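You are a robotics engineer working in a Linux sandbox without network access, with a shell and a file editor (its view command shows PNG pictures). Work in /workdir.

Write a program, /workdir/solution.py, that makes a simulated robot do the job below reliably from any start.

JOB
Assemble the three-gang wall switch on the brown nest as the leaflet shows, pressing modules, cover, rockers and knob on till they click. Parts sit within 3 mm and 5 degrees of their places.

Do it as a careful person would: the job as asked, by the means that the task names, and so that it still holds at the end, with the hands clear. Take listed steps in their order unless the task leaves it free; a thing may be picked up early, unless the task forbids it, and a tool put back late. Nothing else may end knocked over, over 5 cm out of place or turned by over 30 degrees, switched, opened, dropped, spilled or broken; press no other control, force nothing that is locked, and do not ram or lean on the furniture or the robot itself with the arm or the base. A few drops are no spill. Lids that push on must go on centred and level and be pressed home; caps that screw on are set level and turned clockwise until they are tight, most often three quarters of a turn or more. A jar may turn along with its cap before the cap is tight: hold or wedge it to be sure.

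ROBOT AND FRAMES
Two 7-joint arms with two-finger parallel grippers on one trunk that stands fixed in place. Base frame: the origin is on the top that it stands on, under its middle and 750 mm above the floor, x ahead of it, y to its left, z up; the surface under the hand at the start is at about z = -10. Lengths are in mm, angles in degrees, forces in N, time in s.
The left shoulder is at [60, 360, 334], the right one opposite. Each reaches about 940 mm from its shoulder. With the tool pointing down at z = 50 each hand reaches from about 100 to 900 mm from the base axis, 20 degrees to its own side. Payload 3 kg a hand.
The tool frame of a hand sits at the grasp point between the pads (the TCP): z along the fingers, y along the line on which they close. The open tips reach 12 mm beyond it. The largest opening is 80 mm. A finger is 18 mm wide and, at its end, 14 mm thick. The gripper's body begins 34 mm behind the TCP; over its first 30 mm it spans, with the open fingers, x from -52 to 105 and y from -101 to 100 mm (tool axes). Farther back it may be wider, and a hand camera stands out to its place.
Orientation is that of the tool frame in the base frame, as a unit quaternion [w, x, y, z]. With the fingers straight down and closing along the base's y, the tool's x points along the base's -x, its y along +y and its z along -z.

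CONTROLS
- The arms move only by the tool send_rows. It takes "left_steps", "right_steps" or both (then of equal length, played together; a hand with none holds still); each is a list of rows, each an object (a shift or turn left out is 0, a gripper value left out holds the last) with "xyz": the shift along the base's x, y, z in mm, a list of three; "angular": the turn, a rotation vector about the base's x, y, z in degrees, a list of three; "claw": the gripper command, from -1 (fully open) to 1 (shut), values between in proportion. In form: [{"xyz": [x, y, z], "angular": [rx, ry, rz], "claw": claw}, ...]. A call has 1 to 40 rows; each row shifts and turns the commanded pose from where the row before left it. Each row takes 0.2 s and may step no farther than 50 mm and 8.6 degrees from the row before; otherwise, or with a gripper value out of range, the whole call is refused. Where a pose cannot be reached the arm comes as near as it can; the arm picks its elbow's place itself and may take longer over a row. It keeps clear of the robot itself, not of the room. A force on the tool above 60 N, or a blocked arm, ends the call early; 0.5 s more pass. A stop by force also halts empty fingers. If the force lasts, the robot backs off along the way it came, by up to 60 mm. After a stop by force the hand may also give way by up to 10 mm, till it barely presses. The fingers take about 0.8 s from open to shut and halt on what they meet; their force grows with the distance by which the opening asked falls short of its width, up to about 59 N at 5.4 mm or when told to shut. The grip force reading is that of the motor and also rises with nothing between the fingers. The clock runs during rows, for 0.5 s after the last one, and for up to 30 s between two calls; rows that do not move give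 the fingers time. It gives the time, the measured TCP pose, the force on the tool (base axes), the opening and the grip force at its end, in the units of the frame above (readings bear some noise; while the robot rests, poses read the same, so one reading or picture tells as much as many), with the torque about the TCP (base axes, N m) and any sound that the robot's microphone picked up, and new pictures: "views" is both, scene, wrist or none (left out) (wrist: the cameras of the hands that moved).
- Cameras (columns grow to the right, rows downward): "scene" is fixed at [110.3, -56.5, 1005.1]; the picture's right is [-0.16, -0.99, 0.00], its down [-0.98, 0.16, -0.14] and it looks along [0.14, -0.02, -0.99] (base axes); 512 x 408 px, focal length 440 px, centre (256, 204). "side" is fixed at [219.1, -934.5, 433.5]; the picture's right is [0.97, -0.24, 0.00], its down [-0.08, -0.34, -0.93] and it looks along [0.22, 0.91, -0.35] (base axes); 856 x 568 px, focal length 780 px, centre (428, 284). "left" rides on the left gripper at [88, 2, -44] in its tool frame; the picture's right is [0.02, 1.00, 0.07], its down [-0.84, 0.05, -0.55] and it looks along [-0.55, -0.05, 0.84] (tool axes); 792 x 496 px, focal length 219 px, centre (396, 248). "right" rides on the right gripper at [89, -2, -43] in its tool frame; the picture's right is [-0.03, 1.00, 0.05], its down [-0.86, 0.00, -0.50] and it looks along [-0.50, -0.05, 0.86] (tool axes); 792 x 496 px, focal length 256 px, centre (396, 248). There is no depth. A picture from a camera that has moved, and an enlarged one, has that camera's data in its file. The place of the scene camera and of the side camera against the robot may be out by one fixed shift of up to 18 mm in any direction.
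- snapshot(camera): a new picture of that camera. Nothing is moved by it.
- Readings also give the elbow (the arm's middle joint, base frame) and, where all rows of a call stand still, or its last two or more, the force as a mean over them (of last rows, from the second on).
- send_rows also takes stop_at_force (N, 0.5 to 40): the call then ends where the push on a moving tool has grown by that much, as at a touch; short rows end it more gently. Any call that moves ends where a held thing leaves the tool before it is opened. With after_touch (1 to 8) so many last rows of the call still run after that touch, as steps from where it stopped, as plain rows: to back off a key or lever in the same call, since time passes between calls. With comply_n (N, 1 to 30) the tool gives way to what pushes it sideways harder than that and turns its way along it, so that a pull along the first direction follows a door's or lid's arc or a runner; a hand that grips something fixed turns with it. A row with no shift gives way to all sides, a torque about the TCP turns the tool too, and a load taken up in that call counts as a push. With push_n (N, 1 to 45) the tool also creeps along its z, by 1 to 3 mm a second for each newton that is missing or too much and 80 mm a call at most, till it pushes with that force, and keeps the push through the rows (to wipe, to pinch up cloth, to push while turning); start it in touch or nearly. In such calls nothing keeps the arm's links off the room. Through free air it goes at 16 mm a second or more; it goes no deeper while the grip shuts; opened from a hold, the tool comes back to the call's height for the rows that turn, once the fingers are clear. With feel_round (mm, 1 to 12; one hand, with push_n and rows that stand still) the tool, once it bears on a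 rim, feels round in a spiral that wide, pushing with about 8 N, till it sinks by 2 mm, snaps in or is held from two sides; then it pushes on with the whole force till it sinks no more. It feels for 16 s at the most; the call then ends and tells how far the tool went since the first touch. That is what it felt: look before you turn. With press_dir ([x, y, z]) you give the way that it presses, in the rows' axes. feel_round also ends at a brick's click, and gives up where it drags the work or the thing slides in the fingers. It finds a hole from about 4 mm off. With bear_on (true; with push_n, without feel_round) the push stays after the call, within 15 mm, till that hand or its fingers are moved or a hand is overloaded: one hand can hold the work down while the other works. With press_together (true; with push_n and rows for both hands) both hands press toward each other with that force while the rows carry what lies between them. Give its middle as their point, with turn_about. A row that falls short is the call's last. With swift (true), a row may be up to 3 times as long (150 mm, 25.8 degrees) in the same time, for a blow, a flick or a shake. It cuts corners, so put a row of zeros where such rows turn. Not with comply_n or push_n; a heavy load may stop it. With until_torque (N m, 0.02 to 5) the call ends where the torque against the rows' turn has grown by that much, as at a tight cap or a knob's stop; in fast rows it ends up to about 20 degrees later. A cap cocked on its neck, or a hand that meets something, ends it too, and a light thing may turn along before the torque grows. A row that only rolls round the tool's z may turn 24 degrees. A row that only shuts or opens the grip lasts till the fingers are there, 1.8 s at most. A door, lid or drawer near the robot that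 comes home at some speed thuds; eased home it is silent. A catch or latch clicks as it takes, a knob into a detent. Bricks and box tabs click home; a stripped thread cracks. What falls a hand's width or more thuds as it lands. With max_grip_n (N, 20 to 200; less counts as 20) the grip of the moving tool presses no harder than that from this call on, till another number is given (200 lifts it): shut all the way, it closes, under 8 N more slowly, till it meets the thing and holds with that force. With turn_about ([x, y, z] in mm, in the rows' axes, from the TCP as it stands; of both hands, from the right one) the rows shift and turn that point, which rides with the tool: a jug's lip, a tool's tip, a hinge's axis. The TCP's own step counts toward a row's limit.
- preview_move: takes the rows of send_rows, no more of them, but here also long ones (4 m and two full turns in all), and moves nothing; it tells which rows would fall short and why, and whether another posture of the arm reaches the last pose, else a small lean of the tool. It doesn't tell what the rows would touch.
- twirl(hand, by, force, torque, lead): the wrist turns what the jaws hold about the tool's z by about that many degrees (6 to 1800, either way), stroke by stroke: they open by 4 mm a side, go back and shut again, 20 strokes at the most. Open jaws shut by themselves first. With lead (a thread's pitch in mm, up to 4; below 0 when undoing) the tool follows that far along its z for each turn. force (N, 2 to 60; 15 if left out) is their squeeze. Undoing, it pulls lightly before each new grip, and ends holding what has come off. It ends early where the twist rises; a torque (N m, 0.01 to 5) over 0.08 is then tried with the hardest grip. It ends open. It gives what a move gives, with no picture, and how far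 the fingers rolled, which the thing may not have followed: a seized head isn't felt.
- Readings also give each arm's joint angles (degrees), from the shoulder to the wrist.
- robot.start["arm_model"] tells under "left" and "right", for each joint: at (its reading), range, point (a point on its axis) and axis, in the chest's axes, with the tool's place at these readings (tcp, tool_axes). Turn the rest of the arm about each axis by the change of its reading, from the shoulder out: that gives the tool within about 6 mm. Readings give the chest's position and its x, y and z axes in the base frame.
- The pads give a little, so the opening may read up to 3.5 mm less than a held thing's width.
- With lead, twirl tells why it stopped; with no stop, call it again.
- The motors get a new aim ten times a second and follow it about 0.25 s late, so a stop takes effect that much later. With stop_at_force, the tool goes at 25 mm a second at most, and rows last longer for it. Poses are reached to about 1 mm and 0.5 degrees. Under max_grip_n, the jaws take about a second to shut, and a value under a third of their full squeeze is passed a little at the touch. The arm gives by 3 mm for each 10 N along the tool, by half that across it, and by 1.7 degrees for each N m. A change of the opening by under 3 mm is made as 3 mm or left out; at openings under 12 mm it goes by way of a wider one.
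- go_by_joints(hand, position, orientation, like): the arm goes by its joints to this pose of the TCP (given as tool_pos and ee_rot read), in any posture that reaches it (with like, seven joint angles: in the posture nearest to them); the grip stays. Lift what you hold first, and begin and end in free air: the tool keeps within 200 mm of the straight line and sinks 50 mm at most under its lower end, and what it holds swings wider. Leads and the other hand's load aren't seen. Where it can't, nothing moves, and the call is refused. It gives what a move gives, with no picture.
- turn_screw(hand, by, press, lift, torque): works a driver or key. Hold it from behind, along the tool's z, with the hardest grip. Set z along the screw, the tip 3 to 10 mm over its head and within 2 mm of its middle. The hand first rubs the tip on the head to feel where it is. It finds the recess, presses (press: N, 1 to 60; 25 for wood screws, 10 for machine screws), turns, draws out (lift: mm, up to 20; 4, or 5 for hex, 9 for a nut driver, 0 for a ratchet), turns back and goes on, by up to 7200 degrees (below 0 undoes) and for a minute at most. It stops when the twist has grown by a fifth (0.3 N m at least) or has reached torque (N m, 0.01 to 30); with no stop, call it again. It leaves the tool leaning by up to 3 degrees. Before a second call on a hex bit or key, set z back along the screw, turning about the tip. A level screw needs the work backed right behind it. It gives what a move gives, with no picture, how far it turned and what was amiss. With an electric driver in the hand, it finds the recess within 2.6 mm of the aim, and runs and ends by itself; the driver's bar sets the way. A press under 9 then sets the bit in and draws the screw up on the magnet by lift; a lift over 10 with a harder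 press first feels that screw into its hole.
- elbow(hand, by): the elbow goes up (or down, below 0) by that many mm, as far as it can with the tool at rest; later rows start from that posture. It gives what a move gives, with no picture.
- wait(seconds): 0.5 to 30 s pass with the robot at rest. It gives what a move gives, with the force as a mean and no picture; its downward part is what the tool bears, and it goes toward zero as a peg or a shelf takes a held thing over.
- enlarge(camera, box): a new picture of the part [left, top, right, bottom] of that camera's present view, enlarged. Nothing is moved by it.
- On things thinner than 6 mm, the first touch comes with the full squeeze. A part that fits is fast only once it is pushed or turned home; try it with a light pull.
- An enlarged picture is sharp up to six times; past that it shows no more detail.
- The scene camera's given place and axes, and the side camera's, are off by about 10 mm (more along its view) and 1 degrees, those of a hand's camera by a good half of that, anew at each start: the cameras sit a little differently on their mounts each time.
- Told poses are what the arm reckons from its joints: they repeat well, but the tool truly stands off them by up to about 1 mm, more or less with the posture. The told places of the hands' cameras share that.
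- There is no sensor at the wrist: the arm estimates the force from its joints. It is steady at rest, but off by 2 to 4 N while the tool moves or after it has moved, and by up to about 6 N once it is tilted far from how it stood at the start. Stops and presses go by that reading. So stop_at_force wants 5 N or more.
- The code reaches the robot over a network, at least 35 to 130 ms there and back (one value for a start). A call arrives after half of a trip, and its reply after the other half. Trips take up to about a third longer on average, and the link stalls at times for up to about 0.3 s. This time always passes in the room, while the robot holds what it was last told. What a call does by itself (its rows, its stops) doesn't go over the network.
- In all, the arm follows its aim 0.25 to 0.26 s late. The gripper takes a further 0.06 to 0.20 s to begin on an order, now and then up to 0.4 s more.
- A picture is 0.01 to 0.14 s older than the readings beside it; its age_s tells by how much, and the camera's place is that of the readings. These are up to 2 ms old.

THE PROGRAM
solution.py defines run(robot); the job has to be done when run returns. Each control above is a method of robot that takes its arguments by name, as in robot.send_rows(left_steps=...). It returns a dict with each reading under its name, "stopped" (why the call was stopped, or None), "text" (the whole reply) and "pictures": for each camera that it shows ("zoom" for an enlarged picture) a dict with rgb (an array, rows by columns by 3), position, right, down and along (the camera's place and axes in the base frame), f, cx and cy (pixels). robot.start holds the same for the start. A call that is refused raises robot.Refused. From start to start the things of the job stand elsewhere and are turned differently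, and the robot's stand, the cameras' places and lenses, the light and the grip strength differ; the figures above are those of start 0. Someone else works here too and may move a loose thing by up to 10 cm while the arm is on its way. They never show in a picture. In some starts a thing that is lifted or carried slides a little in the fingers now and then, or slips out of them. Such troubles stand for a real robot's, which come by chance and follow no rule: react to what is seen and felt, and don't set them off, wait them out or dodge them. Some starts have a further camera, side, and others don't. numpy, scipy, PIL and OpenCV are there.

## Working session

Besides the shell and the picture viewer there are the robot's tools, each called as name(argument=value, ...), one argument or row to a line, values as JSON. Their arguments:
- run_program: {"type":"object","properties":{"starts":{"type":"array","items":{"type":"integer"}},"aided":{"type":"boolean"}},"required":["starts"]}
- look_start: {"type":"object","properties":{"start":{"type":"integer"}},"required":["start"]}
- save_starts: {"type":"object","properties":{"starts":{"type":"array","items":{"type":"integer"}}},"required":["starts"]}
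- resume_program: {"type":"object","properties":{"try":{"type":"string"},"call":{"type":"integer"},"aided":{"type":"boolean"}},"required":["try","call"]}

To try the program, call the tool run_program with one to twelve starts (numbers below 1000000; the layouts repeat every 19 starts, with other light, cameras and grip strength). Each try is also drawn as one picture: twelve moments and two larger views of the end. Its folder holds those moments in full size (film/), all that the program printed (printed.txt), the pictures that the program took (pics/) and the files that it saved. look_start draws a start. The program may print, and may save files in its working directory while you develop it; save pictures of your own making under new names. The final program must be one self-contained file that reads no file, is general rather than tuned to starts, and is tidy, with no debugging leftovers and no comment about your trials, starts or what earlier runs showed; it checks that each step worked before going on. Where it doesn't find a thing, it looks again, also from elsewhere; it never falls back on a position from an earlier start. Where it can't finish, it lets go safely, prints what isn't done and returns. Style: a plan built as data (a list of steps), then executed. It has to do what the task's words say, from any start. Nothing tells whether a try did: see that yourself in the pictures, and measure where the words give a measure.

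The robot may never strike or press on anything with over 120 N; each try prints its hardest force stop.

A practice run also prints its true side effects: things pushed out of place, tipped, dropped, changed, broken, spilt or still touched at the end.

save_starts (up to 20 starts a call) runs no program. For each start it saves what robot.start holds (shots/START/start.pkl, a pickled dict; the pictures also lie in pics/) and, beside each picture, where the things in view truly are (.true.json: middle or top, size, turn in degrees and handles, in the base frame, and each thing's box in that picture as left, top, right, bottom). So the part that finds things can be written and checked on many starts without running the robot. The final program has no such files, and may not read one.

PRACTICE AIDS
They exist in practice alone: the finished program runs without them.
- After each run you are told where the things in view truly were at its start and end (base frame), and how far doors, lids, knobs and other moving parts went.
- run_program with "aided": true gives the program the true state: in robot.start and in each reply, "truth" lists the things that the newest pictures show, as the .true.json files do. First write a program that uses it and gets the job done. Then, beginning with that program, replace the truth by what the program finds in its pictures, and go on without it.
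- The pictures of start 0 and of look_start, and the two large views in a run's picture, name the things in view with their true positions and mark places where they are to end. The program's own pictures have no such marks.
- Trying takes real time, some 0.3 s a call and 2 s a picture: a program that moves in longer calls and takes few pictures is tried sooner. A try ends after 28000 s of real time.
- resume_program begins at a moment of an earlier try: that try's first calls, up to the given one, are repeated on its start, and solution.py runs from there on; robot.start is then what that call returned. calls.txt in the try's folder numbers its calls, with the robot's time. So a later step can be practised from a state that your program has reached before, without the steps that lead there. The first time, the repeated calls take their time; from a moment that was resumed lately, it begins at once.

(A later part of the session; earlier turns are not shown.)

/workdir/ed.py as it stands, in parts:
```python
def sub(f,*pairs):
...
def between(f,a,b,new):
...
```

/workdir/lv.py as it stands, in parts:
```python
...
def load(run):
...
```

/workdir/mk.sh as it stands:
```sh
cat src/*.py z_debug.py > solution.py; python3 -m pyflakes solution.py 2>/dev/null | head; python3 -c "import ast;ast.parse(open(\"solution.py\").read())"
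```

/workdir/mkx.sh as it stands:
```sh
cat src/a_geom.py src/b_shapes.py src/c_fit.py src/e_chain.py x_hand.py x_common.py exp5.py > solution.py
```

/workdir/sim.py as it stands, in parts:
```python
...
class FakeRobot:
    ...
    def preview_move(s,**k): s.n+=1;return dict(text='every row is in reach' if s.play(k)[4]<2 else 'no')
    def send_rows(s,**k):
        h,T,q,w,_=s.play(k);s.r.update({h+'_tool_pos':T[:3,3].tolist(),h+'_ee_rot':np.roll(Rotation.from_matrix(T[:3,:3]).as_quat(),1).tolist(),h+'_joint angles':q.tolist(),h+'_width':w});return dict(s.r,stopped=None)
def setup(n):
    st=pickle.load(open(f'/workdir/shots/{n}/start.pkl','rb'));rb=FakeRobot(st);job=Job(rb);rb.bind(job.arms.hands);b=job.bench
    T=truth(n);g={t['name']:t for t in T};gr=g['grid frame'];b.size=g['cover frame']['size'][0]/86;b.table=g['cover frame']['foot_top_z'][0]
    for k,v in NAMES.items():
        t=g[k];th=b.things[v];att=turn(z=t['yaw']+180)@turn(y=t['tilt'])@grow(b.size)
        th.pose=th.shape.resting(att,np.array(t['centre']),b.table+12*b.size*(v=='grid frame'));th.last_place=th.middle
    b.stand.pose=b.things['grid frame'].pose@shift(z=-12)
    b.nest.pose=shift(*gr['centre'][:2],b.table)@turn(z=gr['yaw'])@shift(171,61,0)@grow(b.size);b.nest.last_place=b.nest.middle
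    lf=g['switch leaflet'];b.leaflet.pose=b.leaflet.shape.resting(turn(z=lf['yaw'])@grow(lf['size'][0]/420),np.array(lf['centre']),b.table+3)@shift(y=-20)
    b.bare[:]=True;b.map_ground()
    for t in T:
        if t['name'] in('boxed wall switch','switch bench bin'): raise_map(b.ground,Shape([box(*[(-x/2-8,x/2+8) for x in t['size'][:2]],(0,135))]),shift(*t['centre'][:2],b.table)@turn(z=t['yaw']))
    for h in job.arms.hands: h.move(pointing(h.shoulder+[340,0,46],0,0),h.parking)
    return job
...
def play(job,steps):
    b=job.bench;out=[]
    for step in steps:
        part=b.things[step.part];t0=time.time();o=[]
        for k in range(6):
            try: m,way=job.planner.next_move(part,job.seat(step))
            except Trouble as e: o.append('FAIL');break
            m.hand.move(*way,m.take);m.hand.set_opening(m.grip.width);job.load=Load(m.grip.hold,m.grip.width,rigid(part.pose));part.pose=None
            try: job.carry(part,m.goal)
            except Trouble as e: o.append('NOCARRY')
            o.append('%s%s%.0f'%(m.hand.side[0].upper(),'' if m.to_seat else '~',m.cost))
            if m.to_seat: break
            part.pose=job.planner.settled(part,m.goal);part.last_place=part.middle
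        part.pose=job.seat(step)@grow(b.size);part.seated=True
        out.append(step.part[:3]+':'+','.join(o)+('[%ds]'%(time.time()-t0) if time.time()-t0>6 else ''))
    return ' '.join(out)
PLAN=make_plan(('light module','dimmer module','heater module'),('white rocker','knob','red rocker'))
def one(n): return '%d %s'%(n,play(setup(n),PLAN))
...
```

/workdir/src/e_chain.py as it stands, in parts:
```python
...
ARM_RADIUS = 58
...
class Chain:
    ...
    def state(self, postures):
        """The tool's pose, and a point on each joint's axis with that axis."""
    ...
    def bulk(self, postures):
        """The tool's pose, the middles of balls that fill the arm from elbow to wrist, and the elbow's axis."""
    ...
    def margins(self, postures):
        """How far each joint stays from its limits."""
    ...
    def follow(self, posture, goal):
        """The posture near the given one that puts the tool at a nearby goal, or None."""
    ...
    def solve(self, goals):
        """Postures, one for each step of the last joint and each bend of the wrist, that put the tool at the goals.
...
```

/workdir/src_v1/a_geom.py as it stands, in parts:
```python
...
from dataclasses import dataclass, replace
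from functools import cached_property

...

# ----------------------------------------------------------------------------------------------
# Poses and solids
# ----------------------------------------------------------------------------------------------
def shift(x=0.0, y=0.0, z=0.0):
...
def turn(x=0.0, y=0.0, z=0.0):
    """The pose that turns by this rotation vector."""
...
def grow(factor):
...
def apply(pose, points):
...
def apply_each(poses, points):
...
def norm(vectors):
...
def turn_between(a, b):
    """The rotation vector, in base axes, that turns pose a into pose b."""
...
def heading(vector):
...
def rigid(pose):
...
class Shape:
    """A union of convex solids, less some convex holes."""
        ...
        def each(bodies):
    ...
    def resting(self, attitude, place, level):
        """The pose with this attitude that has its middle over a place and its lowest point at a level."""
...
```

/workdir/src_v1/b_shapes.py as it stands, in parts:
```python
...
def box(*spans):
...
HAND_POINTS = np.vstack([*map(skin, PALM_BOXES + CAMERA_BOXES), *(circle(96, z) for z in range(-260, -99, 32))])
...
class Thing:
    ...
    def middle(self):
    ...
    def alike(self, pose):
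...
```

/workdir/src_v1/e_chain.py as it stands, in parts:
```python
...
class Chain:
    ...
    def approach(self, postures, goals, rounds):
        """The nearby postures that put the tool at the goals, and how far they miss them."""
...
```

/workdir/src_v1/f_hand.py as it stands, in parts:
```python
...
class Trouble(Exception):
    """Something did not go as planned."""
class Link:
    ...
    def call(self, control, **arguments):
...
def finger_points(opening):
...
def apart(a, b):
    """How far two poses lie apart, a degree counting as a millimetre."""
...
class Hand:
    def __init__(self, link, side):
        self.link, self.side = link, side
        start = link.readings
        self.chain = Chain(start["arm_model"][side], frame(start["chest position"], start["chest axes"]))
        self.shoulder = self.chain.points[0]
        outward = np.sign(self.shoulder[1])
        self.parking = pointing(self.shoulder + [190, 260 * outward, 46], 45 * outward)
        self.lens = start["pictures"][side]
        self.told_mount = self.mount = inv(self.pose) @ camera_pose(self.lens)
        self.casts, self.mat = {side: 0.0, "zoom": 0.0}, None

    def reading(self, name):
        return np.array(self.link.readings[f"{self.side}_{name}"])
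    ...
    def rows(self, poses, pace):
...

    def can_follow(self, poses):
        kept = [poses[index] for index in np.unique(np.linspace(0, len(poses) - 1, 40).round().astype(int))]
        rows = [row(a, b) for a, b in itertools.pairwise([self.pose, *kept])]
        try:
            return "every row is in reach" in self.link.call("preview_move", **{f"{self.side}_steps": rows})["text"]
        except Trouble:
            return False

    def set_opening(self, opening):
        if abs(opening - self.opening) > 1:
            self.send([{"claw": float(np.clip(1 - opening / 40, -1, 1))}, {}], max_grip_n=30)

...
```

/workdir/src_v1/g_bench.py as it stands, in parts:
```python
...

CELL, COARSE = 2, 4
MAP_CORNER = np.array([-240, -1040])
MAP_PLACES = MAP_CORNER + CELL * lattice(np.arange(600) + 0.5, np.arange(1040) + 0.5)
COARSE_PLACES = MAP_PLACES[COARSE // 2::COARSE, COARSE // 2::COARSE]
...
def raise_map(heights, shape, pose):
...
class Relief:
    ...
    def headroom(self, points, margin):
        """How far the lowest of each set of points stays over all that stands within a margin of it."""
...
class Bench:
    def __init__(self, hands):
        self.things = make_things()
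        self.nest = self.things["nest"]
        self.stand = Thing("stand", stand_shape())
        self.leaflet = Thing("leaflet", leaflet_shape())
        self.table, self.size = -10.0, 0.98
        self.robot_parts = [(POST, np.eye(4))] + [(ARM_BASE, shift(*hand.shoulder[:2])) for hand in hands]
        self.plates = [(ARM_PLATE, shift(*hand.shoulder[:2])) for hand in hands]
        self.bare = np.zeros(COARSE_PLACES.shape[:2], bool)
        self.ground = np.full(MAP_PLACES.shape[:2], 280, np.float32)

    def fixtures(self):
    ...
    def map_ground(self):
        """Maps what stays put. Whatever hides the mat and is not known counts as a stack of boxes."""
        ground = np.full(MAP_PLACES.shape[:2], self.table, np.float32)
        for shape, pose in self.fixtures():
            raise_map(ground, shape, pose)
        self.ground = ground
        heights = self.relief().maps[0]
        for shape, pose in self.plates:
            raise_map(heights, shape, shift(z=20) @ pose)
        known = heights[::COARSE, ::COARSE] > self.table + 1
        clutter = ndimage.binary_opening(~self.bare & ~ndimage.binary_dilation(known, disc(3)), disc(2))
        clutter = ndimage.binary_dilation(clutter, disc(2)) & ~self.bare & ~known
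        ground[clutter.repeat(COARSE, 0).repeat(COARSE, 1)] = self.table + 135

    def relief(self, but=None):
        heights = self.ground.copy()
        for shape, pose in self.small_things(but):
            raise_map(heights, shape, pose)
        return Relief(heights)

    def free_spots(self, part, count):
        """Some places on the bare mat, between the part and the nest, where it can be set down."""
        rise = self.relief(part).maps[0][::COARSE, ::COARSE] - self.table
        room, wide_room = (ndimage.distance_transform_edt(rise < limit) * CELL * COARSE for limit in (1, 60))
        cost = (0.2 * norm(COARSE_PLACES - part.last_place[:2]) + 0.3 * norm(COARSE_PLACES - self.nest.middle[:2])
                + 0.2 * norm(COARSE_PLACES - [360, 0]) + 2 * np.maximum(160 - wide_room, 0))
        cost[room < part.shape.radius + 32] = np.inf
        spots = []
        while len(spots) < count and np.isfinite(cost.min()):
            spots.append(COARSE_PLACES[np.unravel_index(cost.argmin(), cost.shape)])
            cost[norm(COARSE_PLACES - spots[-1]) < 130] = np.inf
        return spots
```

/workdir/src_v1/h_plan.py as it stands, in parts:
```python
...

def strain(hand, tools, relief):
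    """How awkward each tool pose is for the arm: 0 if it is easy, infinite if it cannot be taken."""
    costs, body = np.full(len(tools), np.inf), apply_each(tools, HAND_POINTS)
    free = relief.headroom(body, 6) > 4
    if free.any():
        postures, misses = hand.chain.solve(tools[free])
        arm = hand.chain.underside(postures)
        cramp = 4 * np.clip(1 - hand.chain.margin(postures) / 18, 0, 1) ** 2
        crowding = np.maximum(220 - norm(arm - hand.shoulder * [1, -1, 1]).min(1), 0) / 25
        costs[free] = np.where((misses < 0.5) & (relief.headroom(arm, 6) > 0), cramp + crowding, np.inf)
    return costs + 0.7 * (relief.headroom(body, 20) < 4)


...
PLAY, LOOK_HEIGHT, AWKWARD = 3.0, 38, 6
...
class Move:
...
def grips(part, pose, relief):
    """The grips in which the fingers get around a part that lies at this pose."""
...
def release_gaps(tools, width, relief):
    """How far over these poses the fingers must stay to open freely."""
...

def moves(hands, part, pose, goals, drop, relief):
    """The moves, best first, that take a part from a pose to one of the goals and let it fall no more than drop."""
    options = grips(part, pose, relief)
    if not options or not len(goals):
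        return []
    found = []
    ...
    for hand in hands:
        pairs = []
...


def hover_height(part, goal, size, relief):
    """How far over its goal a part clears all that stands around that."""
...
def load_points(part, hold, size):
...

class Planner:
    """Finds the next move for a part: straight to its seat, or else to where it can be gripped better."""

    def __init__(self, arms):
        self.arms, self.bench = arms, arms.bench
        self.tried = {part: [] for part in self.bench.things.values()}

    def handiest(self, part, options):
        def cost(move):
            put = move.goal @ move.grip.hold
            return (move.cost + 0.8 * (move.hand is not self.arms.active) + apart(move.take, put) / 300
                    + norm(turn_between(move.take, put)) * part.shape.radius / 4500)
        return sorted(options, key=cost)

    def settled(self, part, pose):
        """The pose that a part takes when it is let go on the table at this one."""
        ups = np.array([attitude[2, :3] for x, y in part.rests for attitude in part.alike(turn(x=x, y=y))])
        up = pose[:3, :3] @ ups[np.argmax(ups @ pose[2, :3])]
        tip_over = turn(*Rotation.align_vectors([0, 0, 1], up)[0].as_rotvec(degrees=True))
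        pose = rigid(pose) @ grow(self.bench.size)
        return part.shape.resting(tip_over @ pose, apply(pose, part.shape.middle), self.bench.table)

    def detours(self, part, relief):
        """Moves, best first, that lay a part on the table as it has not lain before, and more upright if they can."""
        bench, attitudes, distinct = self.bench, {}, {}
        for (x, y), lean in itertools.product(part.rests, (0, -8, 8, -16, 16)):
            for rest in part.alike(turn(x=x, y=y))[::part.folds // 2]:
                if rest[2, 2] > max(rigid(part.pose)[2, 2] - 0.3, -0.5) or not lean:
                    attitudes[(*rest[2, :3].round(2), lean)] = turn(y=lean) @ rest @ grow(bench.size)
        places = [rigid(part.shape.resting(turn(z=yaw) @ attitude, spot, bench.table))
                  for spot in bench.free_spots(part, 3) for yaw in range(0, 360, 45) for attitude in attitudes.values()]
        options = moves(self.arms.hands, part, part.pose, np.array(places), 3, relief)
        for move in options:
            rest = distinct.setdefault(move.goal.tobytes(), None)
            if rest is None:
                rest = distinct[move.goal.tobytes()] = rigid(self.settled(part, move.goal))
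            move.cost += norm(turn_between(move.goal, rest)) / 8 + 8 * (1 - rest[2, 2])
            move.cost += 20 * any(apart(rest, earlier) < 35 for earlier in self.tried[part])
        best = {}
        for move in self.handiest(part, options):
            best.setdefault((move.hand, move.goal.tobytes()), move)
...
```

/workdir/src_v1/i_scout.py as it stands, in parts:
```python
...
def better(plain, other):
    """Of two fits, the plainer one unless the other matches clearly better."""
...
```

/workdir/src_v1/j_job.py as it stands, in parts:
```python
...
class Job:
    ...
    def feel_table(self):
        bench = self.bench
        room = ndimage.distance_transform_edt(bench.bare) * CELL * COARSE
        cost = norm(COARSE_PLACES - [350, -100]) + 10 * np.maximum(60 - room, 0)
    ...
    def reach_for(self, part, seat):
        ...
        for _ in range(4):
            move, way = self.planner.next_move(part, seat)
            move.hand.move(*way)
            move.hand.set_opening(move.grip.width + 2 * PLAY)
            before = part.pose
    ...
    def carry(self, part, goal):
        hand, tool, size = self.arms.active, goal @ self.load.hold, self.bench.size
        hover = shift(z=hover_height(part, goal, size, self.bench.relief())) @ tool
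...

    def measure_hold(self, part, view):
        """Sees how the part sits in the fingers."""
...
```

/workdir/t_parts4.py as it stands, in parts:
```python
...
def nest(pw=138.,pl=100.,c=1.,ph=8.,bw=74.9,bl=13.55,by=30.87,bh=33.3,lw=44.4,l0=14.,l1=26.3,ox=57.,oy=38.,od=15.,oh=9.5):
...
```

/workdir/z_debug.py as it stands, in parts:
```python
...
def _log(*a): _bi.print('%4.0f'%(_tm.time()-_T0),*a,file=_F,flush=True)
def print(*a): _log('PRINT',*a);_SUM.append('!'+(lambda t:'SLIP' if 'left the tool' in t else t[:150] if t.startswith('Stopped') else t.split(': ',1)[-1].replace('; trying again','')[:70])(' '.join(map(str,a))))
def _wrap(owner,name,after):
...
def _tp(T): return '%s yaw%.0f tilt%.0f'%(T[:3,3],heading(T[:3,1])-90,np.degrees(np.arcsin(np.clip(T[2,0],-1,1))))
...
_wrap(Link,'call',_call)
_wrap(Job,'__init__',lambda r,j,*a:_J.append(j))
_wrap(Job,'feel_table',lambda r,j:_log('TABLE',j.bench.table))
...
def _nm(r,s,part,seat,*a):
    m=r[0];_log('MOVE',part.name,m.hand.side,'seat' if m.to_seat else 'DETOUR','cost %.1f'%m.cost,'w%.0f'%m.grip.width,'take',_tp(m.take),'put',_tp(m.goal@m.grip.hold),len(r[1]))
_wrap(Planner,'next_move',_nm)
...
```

run_program(
  starts=[0],
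  aided=true,
)

```text
start 0: the program ran to its end; ended at 132 s after 256 calls; force stops 0; side effects: none; picture: runs/028_start0/film.png
truly, at the start (base frame, mm): grid frame middle [268.0, 83.0, 5.0], turned -84.0 degrees; light switch module middle [226.0, -328.0, 0.0], turned 81.0 degrees; dimmer module middle [471.0, -25.0, 1.0], turned -121.0 degrees; heater switch module middle [538.0, -270.0, 0.0], turned 139.0 degrees; cover frame middle [167.0, -153.0, -5.0], turned 119.0 degrees; white rocker middle [490.0, -249.0, -5.0], turned -18.0 degrees; red rocker middle [437.0, -72.0, -5.0], turned -44.0 degrees; dimmer knob middle [159.0, -267.0, -3.0], turned 29.0 degrees; boxed wall switch middle [651.0, -420.0, 88.0], turned -54.0 degrees; switch leaflet middle [629.0, 34.0, 125.0], turned -82.0 degrees; boxed wall switch middle [653.0, -419.0, 49.0], turned -57.0 degrees; boxed wall switch middle [654.0, -418.0, 10.0], turned -60.0 degrees; switch bench bin middle [625.0, 350.0, 20.0], turned -83.0 degrees
truly, at the end (base frame, mm): grid frame middle [268.0, 83.0, 5.0], turned -84.0 degrees; light switch module middle [226.0, -328.0, 0.0], turned 81.0 degrees; dimmer module middle [471.0, -25.0, 1.0], turned -121.0 degrees; heater switch module middle [538.0, -270.0, 0.0], turned 139.0 degrees; cover frame middle [167.0, -153.0, -5.0], turned 119.0 degrees; white rocker middle [490.0, -249.0, -5.0], turned -18.0 degrees; red rocker middle [437.0, -72.0, -5.0], turned -44.0 degrees; dimmer knob middle [159.0, -267.0, -3.0], turned 29.0 degrees
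[-56.  -43.4   1.6 150.3   1.4  73.2 -10. ]
[-55.8 -43.3   1.6 150.3   1.3  73.2 -10.1]
```

```bash
cd /workdir && cat > t2.py <<'EOF'
from dev import *
import re,collections
O=pickle.load(open('runs/028_start0/prev.pkl','rb'))
C=collections.Counter(re.sub(r'-?[0-9][0-9., -]*','#',o['text']) for o in O)
for k,v in C.most_common(14): print(v,k.split('short: ')[-1][:230])
res=collections.defaultdict(list)
for o in O:
    m=re.search(r'row (\d+): ([^;]*); short by ([0-9.]+)',o['text'])
    if not m or int(m[1])<6 or 'meet' not in m[2]: continue
    s=1 if o['side']=='left' else -1;c=dict(own=(60,360*s),post=(0,0),other=(60,-360*s))[o['name']]
    T=o['P'][int(m[1])-1];pts=np.vstack([HAND_POINTS,finger_points(80)]);W=apply(T,pts);d=norm(W[:,:2]-c)+min(float(m[3]),6);k=d.argmin()
    res[o['name'],m[2]].append('%d a%d z%d p%s'%(d[k],heading(W[k,:2]-c),W[k,2],str(pts[k].round().astype(int).tolist()).replace(' ','')))
for k,v in res.items(): print(k,'; '.join(sorted(v,key=lambda s:int(s.split()[0]))))
EOF
python3 t2.py
```

```text
69 row #(row #: the arm would meet the robot's body; short by #mm and #degrees; no clear posture reaches the last pose from here)
60 row #(row #: the arm would meet the robot's body; short by #mm and #degrees; no clear posture reaches the last pose from here)
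17 row #(row #: joint #at its end (#is at the shoulder); short by #mm and #degrees; no clear posture reaches the last pose from here)
13 row #(row #: the arm would meet the other arm; short by #mm and #degrees; no clear posture reaches the last pose from here)
12 row #(row #: joint #at its end (#is at the shoulder); short by #mm and #degrees; no clear posture reaches the last pose from here)
9 row #(row #: the arm would meet the other arm; short by #mm and #degrees; no clear posture reaches the last pose from here)
7 row #(row #: the arm would meet the robot's body; short by #mm and #degrees; no clear posture reaches the last pose from here; it does with the tool turned by [#] degrees about the base axes)
6 row #(row #: the arm is stretched; short by #mm and #degrees; no clear posture reaches the last pose from here)
6 row #(row #: the arm would meet the robot's body; short by #mm and #degrees; no clear posture reaches the last pose from here; it does with the tool turned by [#] degrees about the base axes)
6 row #(row #: the arm is stretched; short by #mm and #degrees; no clear posture reaches the last pose from here)
2 row #(row #: joint #at its end (#is at the shoulder); short by #mm and #degrees; no clear posture reaches the last pose from here; it does with the tool turned by [#] degrees about the base axes)
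1 every row is in reach
1 row #(row #: joint #at its end (#is at the shoulder); short by #mm and #degrees; no clear posture reaches the last pose from here; it does with the tool turned by [#] degrees about the base axes)
1 row #(row #: the arm would meet the other arm; short by #mm and #degrees; another posture of the arm reaches the last pose)
('own', "the arm would meet the robot's body") 80 a23 z243 p[34,34,-260]; 82 a-34 z118 p[-30,102,-100]; 85 a23 z139 p[116,-20,-56]; 85 a-23 z112 p[30,-102,-100]; 86 a-51 z109 p[-30,-102,-100]; 86 a51 z65 p[30,102,-45]; 86 a-20 z102 p[30,-102,-100]; 87 a20 z85 p[116,20,-56]; 87 a-42 z74 p[30,-102,-45]; 87 a-28 z94 p[116,20,-87]; 87 a72 z115 p[30,102,-100]; 88 a-13 z95 p[116,-20,-56]; 89 a-19 z133 p[116,-20,-56]; 89 a-52 z130 p[116,-20,-56]; 89 a9 z130 p[116,7,-56]; 89 a-22 z74 p[30,-102,-45]; 90 a-3 z82 p[116,20,-87]; 91 a19 z124 p[104,20,-43]; 91 a40 z96 p[-30,102,-100]; 92 a-49 z69 p[30,102,-45]; 93 a11 z68 p[-30,-102,-100]; 93 a-33 z103 p[-30,-102,-100]; 93 a-10 z125 p[116,-20,-56]; 93 a-84 z92 p[116,20,-56]; 93 a-59 z116 p[-30,102,-100]; 93 a46 z116 p[116,20,-56]; 93 a24 z119 p[-30,102,-100]; 94 a-49 z116 p[30,102,-100]; 94 a34 z74 p[30,-102,-45]; 95 a81 z106 p[-30,-102,-100]; 96 a39 z117 p[116,20,-56]; 97 a4 z64 p[15,-102,-45]; 97 a-60 z73 p[30,102,-45]; 97 a-32 z100 p[116,20,-87]; 97 a59 z72 p[30,-102,-45]; 98 a0 z98 p[30,-102,-72]; 99 a-19 z66 p[-30,-102,-100]; 99 a26 z104 p[30,102,-100]; 100 a4 z118 p[15,-102,-100]; 101 a-72 z86 p[-30,102,-100]; 103 a-10 z71 p[-52,-13,-48]; 103 a-94 z73 p[30,-102,-45]; 103 a-56 z96 p[30,102,-72]; 103 a50 z120 p[-15,102,-100]; 148 a-9 z85 p[-52,-13,-48]
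('post', "the arm would meet the robot's body") 8 a2 z173 p[-44,-18,-196]; 9 a-25 z168 p[-48,0,-228]; 10 a-6 z175 p[-44,-18,-196]; 11 a-92 z237 p[-18,-44,-228]; 13 a124 z169 p[-34,34,-196]; 18 a124 z94 p[-30,-102,-100]; 21 a-16 z142 p[0,-48,-164]; 22 a-47 z272 p[-44,-18,-260]; 22 a-2 z67 p[-30,-102,-45]; 24 a-38 z236 p[34,34,-260]; 26 a24 z61 p[93,-20,-58]; 26 a1 z275 p[34,34,-260]; 27 a92 z82 p[87,-20,-56]; 28 a-81 z80 p[83,20,-58]; 28 a43 z103 p[83,-20,-58]; 29 a-65 z70 p[30,-102,-45]; 29 a-38 z239 p[34,34,-260]; 29 a24 z95 p[83,-20,-58]; 30 a33 z84 p[-30,-102,-59]; 31 a-101 z68 p[-30,102,-45]; 32 a0 z122 p[104,-20,-43]; 32 a55 z69 p[30,86,-45]; 33 a-22 z119 p[-30,71,-100]; 33 a10 z68 p[116,-7,-87]; 34 a-22 z111 p[-52,-13,-92]; 34 a20 z61 p[-15,-102,-45]; 36 a-41 z63 p[15,-102,-45]; 36 a36 z73 p[30,102,-45]; 36 a48 z64 p[0,102,-45]; 37 a75 z72 p[30,86,-45]; 37 a-16 z65 p[30,-71,-45]; 37 a-17 z122 p[101,20,-56]; 38 a-31 z77 p[-52,-13,-48]; 38 a-44 z98 p[-15,-102,-86]; 42 a-11 z93 p[15,102,-72]; 44 a34 z120 p[15,-102,-100]; 45 a41 z71 p[-30,-55,-45]; 45 a26 z39 p[-30,-102,-59]; 47 a-9 z11 p[-9,51,12]; 48 a54 z14 p[9,54,12]; 50 a-23 z57 p[0,102,-45]; 51 a20 z76 p[0,102,-72]; 70 a-22 z111 p[30,-102,-100]; 85 a-3 z112 p[30,-102,-100]; 155 a-32 z68 p[-30,102,-45]
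('other', "the arm would meet the robot's body") 64 a67 z239 p[-48,0,-260]; 66 a-8 z205 p[-44,-18,-260]; 74 a-43 z221 p[-18,44,-260]; 75 a64 z248 p[18,-44,-260]; 87 a76 z133 p[116,-20,-56]; 88 a70 z75 p[116,-20,-87]; 88 a-45 z113 p[30,102,-100]; 89 a94 z65 p[-30,-102,-45]; 89 a70 z138 p[116,-20,-56]; 89 a-94 z122 p[116,20,-56]; 90 a25 z71 p[-30,102,-45]; 90 a-34 z68 p[116,-20,-87]; 91 a23 z108 p[30,-102,-100]; 91 a-53 z70 p[-30,102,-45]; 92 a-45 z105 p[116,-7,-56]; 92 a-19 z99 p[116,20,-56]; 92 a-36 z69 p[-30,102,-45]; 93 a109 z73 p[-30,-86,-45]; 94 a47 z104 p[-30,102,-100]; 94 a40 z70 p[-30,102,-100]; 94 a-7 z65 p[30,102,-45]; 95 a42 z81 p[116,20,-56]; 97 a17 z72 p[-30,-102,-45]; 100 a-8 z119 p[-30,102,-100]; 101 a82 z102 p[30,-102,-100]; 103 a-23 z70 p[-30,-71,-45]; 104 a63 z85 p[-52,-13,-48]; 104 a-30 z107 p[-15,102,-86]; 104 a-73 z79 p[-52,0,-48]; 105 a38 z74 p[-52,-13,-48]; 105 a92 z72 p[-30,-71,-45]; 108 a41 z85 p[-52,-13,-48]
('other', 'the arm would meet the other arm') 74 a-54 z237 p[-44,18,-260]; 87 a-4 z124 p[104,-20,-43]; 89 a84 z74 p[116,-20,-87]; 94 a-74 z83 p[116,20,-87]; 94 a-44 z251 p[-34,34,-260]; 100 a5 z106 p[116,20,-56]; 100 a-11 z12 p[-9,-54,12]; 102 a-19 z77 p[-52,13,-48]; 106 a13 z102 p[116,-20,-87]; 115 a-31 z77 p[-30,102,-86]; 124 a4 z96 p[116,-20,-56]; 146 a13 z71 p[30,102,-45]
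```

```bash
cd /workdir && cat > e1.py <<'EOF'
from ed import *
sub('a_geom.py','from functools import cached_property','from functools import cache, cached_property')
between('h_plan.py','def strain(hand','# ----------------------------------------------------------------------------------------------\n# Choosing','''def crowding(room):
    return np.where(room > 5, 2 * np.clip(1 - room / 35, 0, 1) ** 2, np.inf)


class Arms:
    """Both hands, of which one works while the other is parked."""

    def __init__(self, link):
        self.left, self.right = self.hands = [Hand(link, side) for side in ("left", "right")]
        self.bench = Bench(self.hands)
        self.active = self.right

    def stances(self, hand, tools):
        """Postures for these tool poses, the index of each one's pose, and how awkward each is."""
        postures, indices = hand.chain.solve(tools)
        _, balls, hinges = hand.chain.bulk(postures)
        cramp = 4 * (np.clip(1 - hand.chain.margins(postures) / 18, 0, 1) ** 2).sum(1)
        twist = 1.5 * hinges[:, 2] ** 2 + (postures[:, 4] / 160) ** 2
        return postures, indices, cramp + twist + crowding(self.bench.room(balls, ARM_RADIUS))

    def strain(self, hand, tools, relief):
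        """How awkward each tool pose is for a hand: 0 if it is easy, infinite if it cannot be taken."""
        costs, body = np.full(len(tools), np.inf), apply_each(tools, HAND_POINTS)
        free = np.flatnonzero(relief.headroom(body, 6) > 4)
        _, indices, efforts = self.stances(hand, tools[free])
        np.minimum.at(costs, free[indices], efforts)
        costs[free] += crowding(self.bench.room(body[free]))
        for pose in hand.shunned:
            costs += 6 * (np.abs((tools - pose) * [60, 60, 60, 1]).max((1, 2)) < 10)
        return costs

    def room(self, hand, postures):
        tools, balls, _ = hand.chain.bulk(postures)
        return np.minimum(self.bench.room(apply_each(tools, HAND_POINTS)), self.bench.room(balls, ARM_RADIUS))

    def ladder(self, hand, posture, least):
        """The postures through which an arm passes as its tool goes straight up, from the least height on."""
        rungs, (tool,) = [], hand.chain.state(posture[None])[0]
        room = min(self.room(hand, posture[None])[0] - 3, 5)
        for height in np.arange(least % 25, least + 330, 25):
            posture = hand.chain.follow(posture, shift(z=height) @ tool)
            if posture is None or self.room(hand, posture[None])[0] < room:
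                break
            rungs += [tuple(posture)] if height > least - 1 else []
        return rungs

    def way(self, hand, start, pose, above, tips, lift=0):
        """Postures between which the arm can swing, from straight over a posture to straight over a pose; or None.

        tips: points on the fingers and on what they hold.
        """
        relief, body = self.bench.relief(), np.vstack([HAND_POINTS, tips])

        @cache
        def free(a, b):
            span = np.abs(np.subtract(a, b)).max()
            postures = np.linspace(a, b, int(span / 2.5) + 3)
            tools = hand.chain.state(postures)[0]
            path = tools[:, :3, 3]
            stray = norm(path[:, None] - np.linspace(path[0], path[-1], 20)).min(1).max()
            arch = np.minimum(8 + span * (0.5 - np.abs(np.linspace(-0.5, 0.5, len(path)))), 35)
            if stray > 180 or path[:, 2].min() < path[[0, -1], 2].min() - 40:
                return False
            room = self.room(hand, postures)
            return (np.all(relief.headroom(apply_each(tools, body), 10) > arch)
                    and np.all(room > np.minimum(arch + room[[0, -1]].min() - 14, 18)))

        goals, _, efforts = self.stances(hand, pose[None])
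        ups, random = self.ladder(hand, start, lift), np.random.default_rng(0)
        for goal in goals[np.argsort(efforts)[:np.isfinite(efforts).sum()][:12:3]]:
            ends = sorted(itertools.product(enumerate(ups), enumerate(self.ladder(hand, goal, max(above, lift)))),
                          key=lambda pair: pair[0][0] + pair[1][0])
            easy = [((each[0] + each[2]).clip(-99, 99), -20, 0, 130, 0, 70, each[6]) for each in (start, goal)]
            others = random.normal((start + goal + sum(np.array(easy))) / 4, 25, (30, 7))
            others = map(tuple, others[hand.chain.margins(others).min(1) > 5])
            for stops, ((_, up), (_, down)) in itertools.product(((), *zip(easy), easy, *zip(others)), ends):
                if all(itertools.starmap(free, itertools.pairwise((up, *stops, down)))):
                    return np.array([up, *stops, down])
        return None

    def go(self, hand, pose, above=0.0, load=()):
        """Takes a hand to so far above a pose to which it can then go straight down. Tells whether it got there."""
        tips = np.vstack([finger_points(hand.opening), *load])
        for lift in (0, 50, 150):
            way = self.way(hand, hand.reading("joint angles"), pose, above, tips, lift)
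            if way is None:
                break
            if hand is not self.active:
                self.park()
                self.active = hand
            if hand.swing(way) and hand.can_reach(pose):
                hand.move(shift(z=above) @ pose)
                return True
        hand.shunned.append(pose)
        return False

    def park(self):
        if not self.go(self.active, self.active.parking):
            raise Trouble(f"the {self.active.side} hand finds no way out")

    def go_to_any(self, poses, costs=0.0, above=0.0):
        """Takes the handiest hand to so far above the best of these poses and returns that pose's index."""
        relief = self.bench.relief()
        table = np.array([self.strain(hand, np.array(poses), relief) + costs + 1.5 * (hand is not self.active)
                          + [apart(hand.pose, pose) / 400 for pose in poses] for hand in self.hands])
        for side, index in zip(*np.unravel_index(np.argsort(table, None)[:8], table.shape)):
            if np.isfinite(table[side, index]) and self.go(self.hands[side], poses[index], above):
                return index
        raise Trouble("neither hand can get there")


''')
between('h_plan.py','def moves(hands','def hover_height','')
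between('h_plan.py','class Planner:',None,'''class Planner:
    """Finds moves for a part: straight to its seat, or else to where it can be gripped better."""

    def __init__(self, arms):
        self.arms, self.bench = arms, arms.bench
        self.tried = {part: [] for part in self.bench.things.values()}

    def moves(self, part, pose, options, goals, drop, relief):
        """The moves that take a part from a pose to one of the goals and let it fall no more than drop."""
        found, takes = [], rigid(pose) @ np.reshape([grip.hold for grip in options], (-1, 4, 4))
        for hand in self.arms.hands:
            for grip, take, effort in zip(options, takes, self.arms.strain(hand, takes, relief)):
                puts = goals @ grip.hold
                fair = (puts[:, 2, 2] < -0.3) & (np.abs(puts[:, 2, 1]) < 0.1)
                if np.isinf(effort) or not fair.any():
                    continue
                puts = puts[fair]
                gaps = release_gaps(puts, grip.width, relief)
                puts[:, 2, 3] += gaps
                costs = effort + grip.cost + gaps / 5 + self.arms.strain(hand, puts, relief) + (1 + puts[:, 2, 2])
                costs += norm(puts[:, :3, 1] - take[:3, 1]) / 4
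                found += [Move(hand, grip, take, goal, cost)
                          for goal, gap, cost in zip(goals[fair], gaps, costs) if gap <= drop and np.isfinite(cost)]
        return found

    def settled(self, part, pose):
        """The pose that a part takes when it is let go on the table at this one."""
        ups = np.array([attitude[2, :3] for x, y in part.rests for attitude in part.alike(turn(x=x, y=y))])
        up = pose[:3, :3] @ ups[np.argmax(ups @ pose[2, :3])]
        tip_over = turn(*Rotation.align_vectors([0, 0, 1], up)[0].as_rotvec(degrees=True))
        pose = rigid(pose) @ grow(self.bench.size)
        return part.shape.resting(tip_over @ pose, apply(pose, part.shape.middle), self.bench.table)

    def places_to_rest(self, part):
        """Poses on free spots of the table in which the part would stay, and be no less upright than now."""
        bench, attitudes = self.bench, {}
        for (x, y), lean in itertools.product(part.rests, (0, -8, 8, -16, 16)):
            for rest in part.alike(turn(x=x, y=y))[::max(part.folds // 2, 1)]:
                if rest[2, 2] > max(rigid(part.pose)[2, 2] - 0.3, -0.5) or not lean:
                    attitudes[(*rest[2, :3].round(2), lean)] = turn(y=lean) @ rest @ grow(bench.size)
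        choices = itertools.product(bench.free_spots(part, 4), range(0, 360, 45), attitudes.values())
        places = [rigid(part.shape.resting(turn(z=yaw) @ attitude, spot, bench.table)) for spot, yaw, attitude in choices]
        return np.reshape([place for place in places if part.folds > 1 or place[:3, 1] @ part.pose[:3, 1] > 0.5], (-1, 4, 4))

    def detours(self, part, options, seats, relief):
        """Moves that lay a part on the table as it has not lain before. Their costs include the way on from there."""
        by_goal, by_rest, grips_at_rest = {}, {}, {}
        for move in self.ranked(self.moves(part, part.pose, options, self.places_to_rest(part), 3, relief)):
            by_goal.setdefault(move.goal.tobytes(), []).append(move)
        for group in by_goal.values():
            rest = self.settled(part, group[0].goal)
            up, place = tuple(rest[2, :3].round(1)), tuple(rest.round(1).flat)
            if up not in grips_at_rest:
                grips_at_rest[up] = grips(part, rest, relief)
            if place not in by_rest:
                onward = self.moves(part, rest, grips_at_rest[up], seats, part.drop, relief)
                by_rest[place] = (min([move.cost for move in onward], default=20 - 8 * rest[2, 2])
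                                  + (apply(rest, part.shape.middle)[2] - self.bench.table) / 5
                                  + 20 * any(apart(rigid(rest), earlier) < 35 for earlier in self.tried[part]))
            for move in group:
                move.cost += by_rest[place] + norm(turn_between(group[0].goal, rigid(rest))) / 8
                yield move

    def ranked(self, moves):
        return sorted(moves, key=lambda move: move.cost + 0.8 * (move.hand is not self.arms.active))

    def next_move(self, part, seat):
        """Makes the way to the place over the part where the best move begins, and returns that move."""
        arms, relief, seats = self.arms, self.bench.relief(part), np.array(part.alike(seat))
        self.tried[part] += part.alike(rigid(part.pose))
        options, refused = grips(part, part.pose, relief), []
        moves = [replace(move, to_seat=True) for move in self.moves(part, part.pose, options, seats, part.drop, relief)]
        if all(move.cost > AWKWARD for move in moves):
            moves += self.detours(part, options, seats, relief)
        for move in self.ranked(moves):
            if (move.hand, move.grip) not in refused:
                if arms.go(move.hand, move.take, LOOK_HEIGHT):
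                    return move
                refused.append((move.hand, move.grip))
        raise Trouble("no hand can take it from where it lies")


''')
between('f_hand.py','    def can_follow(self','    def set_opening','''    def swing(self, postures):
        """Goes straight up to the first posture and by its joints through the others. Tells whether it could."""
        tools = self.chain.state(postures)[0]
        if apart(self.pose, tools[0]) > 10:
            self.move(tools[0], within=np.inf)
        if apart(self.pose, tools[0]) > 15:
            return False
        for posture, tool in zip(postures[1:], tools[1:]):
            quaternion = np.roll(Rotation.from_matrix(tool[:3, :3]).as_quat(), 1)
            try:
                reply = self.link.call("go_by_joints", hand=self.side, position=tool[:3, 3].tolist(),
                                       orientation=quaternion.tolist(), like=posture.tolist())
            except Trouble:
                return False
            if reply["stopped"]:
                raise Trouble(reply["stopped"])
        return True

    def can_reach(self, pose):
        preview = self.link.call("preview_move", **{f"{self.side}_steps": self.rows([pose], 30)})
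        return "every row is in reach" in preview["text"]

''')
sub('f_hand.py','''        self.casts, self.mat = {side: 0.0, "zoom": 0.0}, None
''','''        self.casts, self.mat = {side: 0.0, "zoom": 0.0}, None
        self.shunned = []   # tool poses that did not work out
''')
sub('g_bench.py','''        self.bare = np.zeros(COARSE_PLACES.shape[:2], bool)
        self.ground = np.full(MAP_PLACES.shape[:2], 280, np.float32)
''','''        self.keep_off = [((0, 0), 0, 500, 36)]  # upright capsules: place, low end, high end and radius
        self.keep_off += [(hand.shoulder[:2], low, hand.shoulder[2], radius)
                          for hand in hands for low, radius in ((0, 90), (hand.shoulder[2], 115))]
        self.bare = np.zeros(COARSE_PLACES.shape[:2], bool)
        self.ground = self.distances = None
''','''        ground[clutter.repeat(COARSE, 0).repeat(COARSE, 1)] = self.table + 135
''','''        ground[clutter.repeat(COARSE, 0).repeat(COARSE, 1)] = self.table + 135
        self.ground = np.minimum(ground, np.float32(self.table + LOW))
        levels = VOXEL * np.arange(0.5, 80)
        air = ground[COARSE // 2::COARSE, COARSE // 2::COARSE, None] < np.maximum(levels, self.table + 1)
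        self.distances = VOXEL * (ndimage.distance_transform_edt(air) - 0.5)
        for place, low, high, radius in self.keep_off:
            gaps = np.hypot(norm(COARSE_PLACES - place)[..., None], levels - levels.clip(low, high))
            self.distances = np.minimum(self.distances, gaps - radius)

    def room(self, points, radius=0):
        """How far each set of balls stays from all tall things and, if they have a radius, over all low ones."""
        voxels = np.moveaxis((points - [*MAP_CORNER, 0]) / VOXEL - 0.5, -1, 0)
        gaps = ndimage.map_coordinates(self.distances, voxels, order=1, mode="nearest")
        return (np.minimum(gaps, points[..., 2] - self.table - 20) if radius else gaps).min(-1) - radius
''','CELL, COARSE = 2, 4\n','CELL, COARSE, VOXEL = 2, 4, 8\nLOW = 30    # the relief has tall things only up to this height\n')
between('g_bench.py','        room, wide_room =','        cost[room <','''        room = VOXEL * ndimage.distance_transform_edt(rise < 1)
        cost = (0.15 * norm(COARSE_PLACES - part.last_place[:2]) + 0.2 * norm(COARSE_PLACES - self.nest.middle[:2])
                + 0.2 * norm(COARSE_PLACES - [360, 0]) + 1.5 * np.maximum(220 - self.distances[..., 15], 0))
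''')
sub('j_job.py','ndimage.distance_transform_edt(bench.bare) * CELL * COARSE','VOXEL * ndimage.distance_transform_edt(bench.bare)',
'''            move, way = self.planner.next_move(part, seat)
            move.hand.move(*way)
''','''            move = self.planner.next_move(part, seat)
''')
between('j_job.py','        hand, tool, size = self.arms.active, goal','    def measure_hold','''        hold, size = self.load.hold, self.bench.size
        hover = hover_height(part, goal, size, self.bench.relief())
        if not self.arms.go(self.arms.active, goal @ hold, hover, [load_points(part, hold, size)]):
            raise Trouble("there is no way to carry it")

''')
s=open('sim.py').read()
s=s.replace("    def send_rows(s","""    def go_by_joints(s,hand,position,orientation,like):
        s.hops+=1;s.r.update({hand+'_tool_pos':position,hand+'_ee_rot':orientation,hand+'_joint angles':like});return dict(s.r,stopped=None)
    hops=0
    def send_rows(s""").replace("try: m,way=job","try: m=job").replace("m.hand.move(*way,m.take)","m.hand.move(m.take)")
s=s.replace("""    b.bare[:]=True;b.map_ground()
""","    b.bare[:]=True\n").replace("raise_map(b.ground,Shape([box(*[(-x/2-8,x/2+8) for x in t['size'][:2]],(0,135))]),shift(*t['centre'][:2],b.table)@turn(z=t['yaw']))","""
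            H=np.zeros(MAP_PLACES.shape[:2],np.float32);raise_map(H,Shape([box(*[(-x/2-8,x/2+8) for x in t['size'][:2]],(0,135))]),shift(*t['centre'][:2],b.table)@turn(z=t['yaw']));b.bare&=H[::4,::4]<1
    b.map_ground()""").replace("return ' '.join(out)","return ' '.join(out)+' shun%d hops%d'%(sum(len(h.shunned) for h in job.arms.hands),job.link.robot.hops)")
open('sim.py','w').write(s)
s=open('z_debug.py').read()
s=s.replace("m=r[0];_log('MOVE'","m=r;_log('MOVE'").replace(",_tp(m.goal@m.grip.hold),len(r[1]))",",_tp(m.goal@m.grip.hold))")
s=s.replace("_wrap(Job,'__init__'","""_wrap(Arms,'go',lambda r,a,h,p,*x:r or (_log('NOGO',h.side,_tp(p)),_SUM.append('nogo')))
_wrap(Hand,'swing',lambda r,h,w:r or (_log('NOSWING',h.side,w.round()),_SUM.append('noswing')))
_wrap(Job,'__init__'""")
open('z_debug.py','w').write(s)
EOF
python3 e1.py; sh mk.sh; time OMP_NUM_THREADS=1 python3 sim.py
```

```text
multiprocessing.pool.RemoteTraceback: 
"""
Traceback (most recent call last):
  File "/workdir/sim.py", line 62, in one
    def one(n): return '%d %s'%(n,play(setup(n),PLAN))
                                       ~~~~~^^^
  File "/workdir/sim.py", line 42, in setup
    for h in job.arms.hands: h.move(pointing(h.shoulder+[340,0,46],0,0),h.parking)
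                             ~~~~~~^^^^^^^^^^^^^^^^^^^^^^^^^^^^^^^^^^^^^^^^^^^^^^^
  File "/workdir/src/f_hand.py", line 92, in move
    stopped = self.send(self.rows(poses, pace) + [{}])
  File "/workdir/src/f_hand.py", line 78, in send
    reply = self.link.call("send_rows", **{f"{self.side}_steps": rows[first:first + 40]}, **options)
  File "/workdir/src/f_hand.py", line 20, in call
    reply = getattr(self.robot, control)(**arguments)
  File "/workdir/sim.py", line 27, in send_rows
    h,T,q,w,_=s.play(k);s.r.update({h+'_tool_pos':T[:3,3].tolist(),h+'_ee_rot':np.roll(Rotation.from_matrix(T[:3,:3]).as_quat(),1).tolist(),h+'_joint angles':q.tolist(),h+'_width':w});return dict(s.r,stopped=None)
              ~~~~~~^^^
  File "/workdir/sim.py", line 20, in play
    q,m=s.ch[h].approach(q,T[None],8);worst=max(worst,m[0])
        ^^^^^^^^^^^^^^^^
AttributeError: 'Chain' object has no attribute 'approach'
"""

The above exception was the direct cause of the following exception:

Traceback (most recent call last):
  File "/workdir/sim.py", line 65, in <module>
    for r in Pool(2).imap(one,[int(a) for a in sys.argv[1:]] or range(19)): print(r,flush=True)
             ~~~~~~~~~~~~^^^^^^^^^^^^^^^^^^^^^^^^^^^^^^^^^^^^^^^^^^^^^^^^^
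AttributeError: 'Chain' object has no attribute 'approach'

real	0m0.677s
user	0m0.733s
sys	0m0.309s
```

```bash
cd /workdir && python3 - <<'EOF'
s=open('sim.py').read()
s=s.replace("q,m=s.ch[h].approach(q,T[None],8);worst=max(worst,m[0])","""n=s.ch[h].follow(q[0],T)
            if n is None: worst=9
            else: q=n[None]""")
open('sim.py','w').write(s)
EOF
time OMP_NUM_THREADS=1 python3 sim.py
```

```text
0 gri:R2 dim:R~8,R4 hea:R~8,R4 lig:L~8,R4 cov:R2 red:R1 whi:R1 kno:L2 shun0 hops30
1 gri:R2 dim:R~9,R3 hea:L~9,L3 lig:L4 cov:L2 red:L1 whi:L2 kno:L1 shun0 hops24
2 gri:R2 dim:R4 hea:R~6,R4 lig:R5 cov:R2 red:R2 whi:R2 kno:R0 shun0 hops19
3 gri:R2 dim:R5 hea:R4 lig:R4 cov:R2 red:R2 whi:R1 kno:L0 shun0 hops19
4 gri:R1 dim:R5 hea:R4 lig:R~8,R4 cov:R2 red:L1 whi:L1 kno:L1 shun0 hops24
5 gri:R1 dim:R~6,R4 hea:R~6,R4 lig:R4 cov:R2 red:R2 whi:R1 kno:R2 shun0 hops21
6 gri:R1 dim:R4 hea:R4 lig:R4 cov:R2 red:NOCARRY,R~4,R0 whi:R1 kno:R0 shun1 hops21
7 gri:R2 dim:R4 hea:R~9,R4 lig:R~6,R3 cov:R2 red:R1 whi:R2 kno:L0 shun0 hops26
8 gri:R2 dim:R4 hea:L3 lig:R5 cov:R2 red:R1 whi:R1 kno:R0 shun0 hops22
9 gri:R2 dim:R4 hea:R4 lig:L~6,L4 cov:L2 red:L1 whi:L1 kno:L0 shun0 hops22
10 gri:R2 dim:R5 hea:L3 lig:L~8,L4 cov:L2 red:L1 whi:R1 kno:R1 shun0 hops23
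11 gri:R1 dim:R4 hea:R4 lig:L~7,R3 cov:R2 red:R2 whi:R~6,R1 kno:L0 shun0 hops28
12 gri:R2 dim:R4 hea:R6 lig:R4 cov:R2 red:R1 whi:R0 kno:R0 shun0 hops18
13 gri:R1 dim:R5 hea:R4 lig:R4 cov:R2 red:R1 whi:R0 kno:L0 shun0 hops21
14 gri:L2 dim:R~24,R~8,R2[11s] hea:FAIL lig:R~26,R~9,L3[11s] cov:L2 red:R~14,R~13,R~13,R~13,R~13,R~13[31s] whi:R~6,R3[6s] kno:FAIL shun1 hops46
15 gri:R1 dim:R3 hea:L4 lig:L~8,L4 cov:L2 red:L1 whi:L1 kno:L0 shun0 hops23
16 gri:R2 dim:R5 hea:R4 lig:L~6,R3 cov:R2 red:R~3,R0 whi:R1 kno:R0 shun0 hops25
17 gri:R2 dim:R5 hea:R~6,R4 lig:R4 cov:R2 red:R1 whi:R2 kno:R1 shun0 hops21
18 gri:R2 dim:R~7,R4 hea:R~6,R4 lig:R4 cov:R2 red:R1 whi:R1 kno:R0 shun0 hops24
real	1m44.413s
user	2m49.007s
sys	0m1.175s
```

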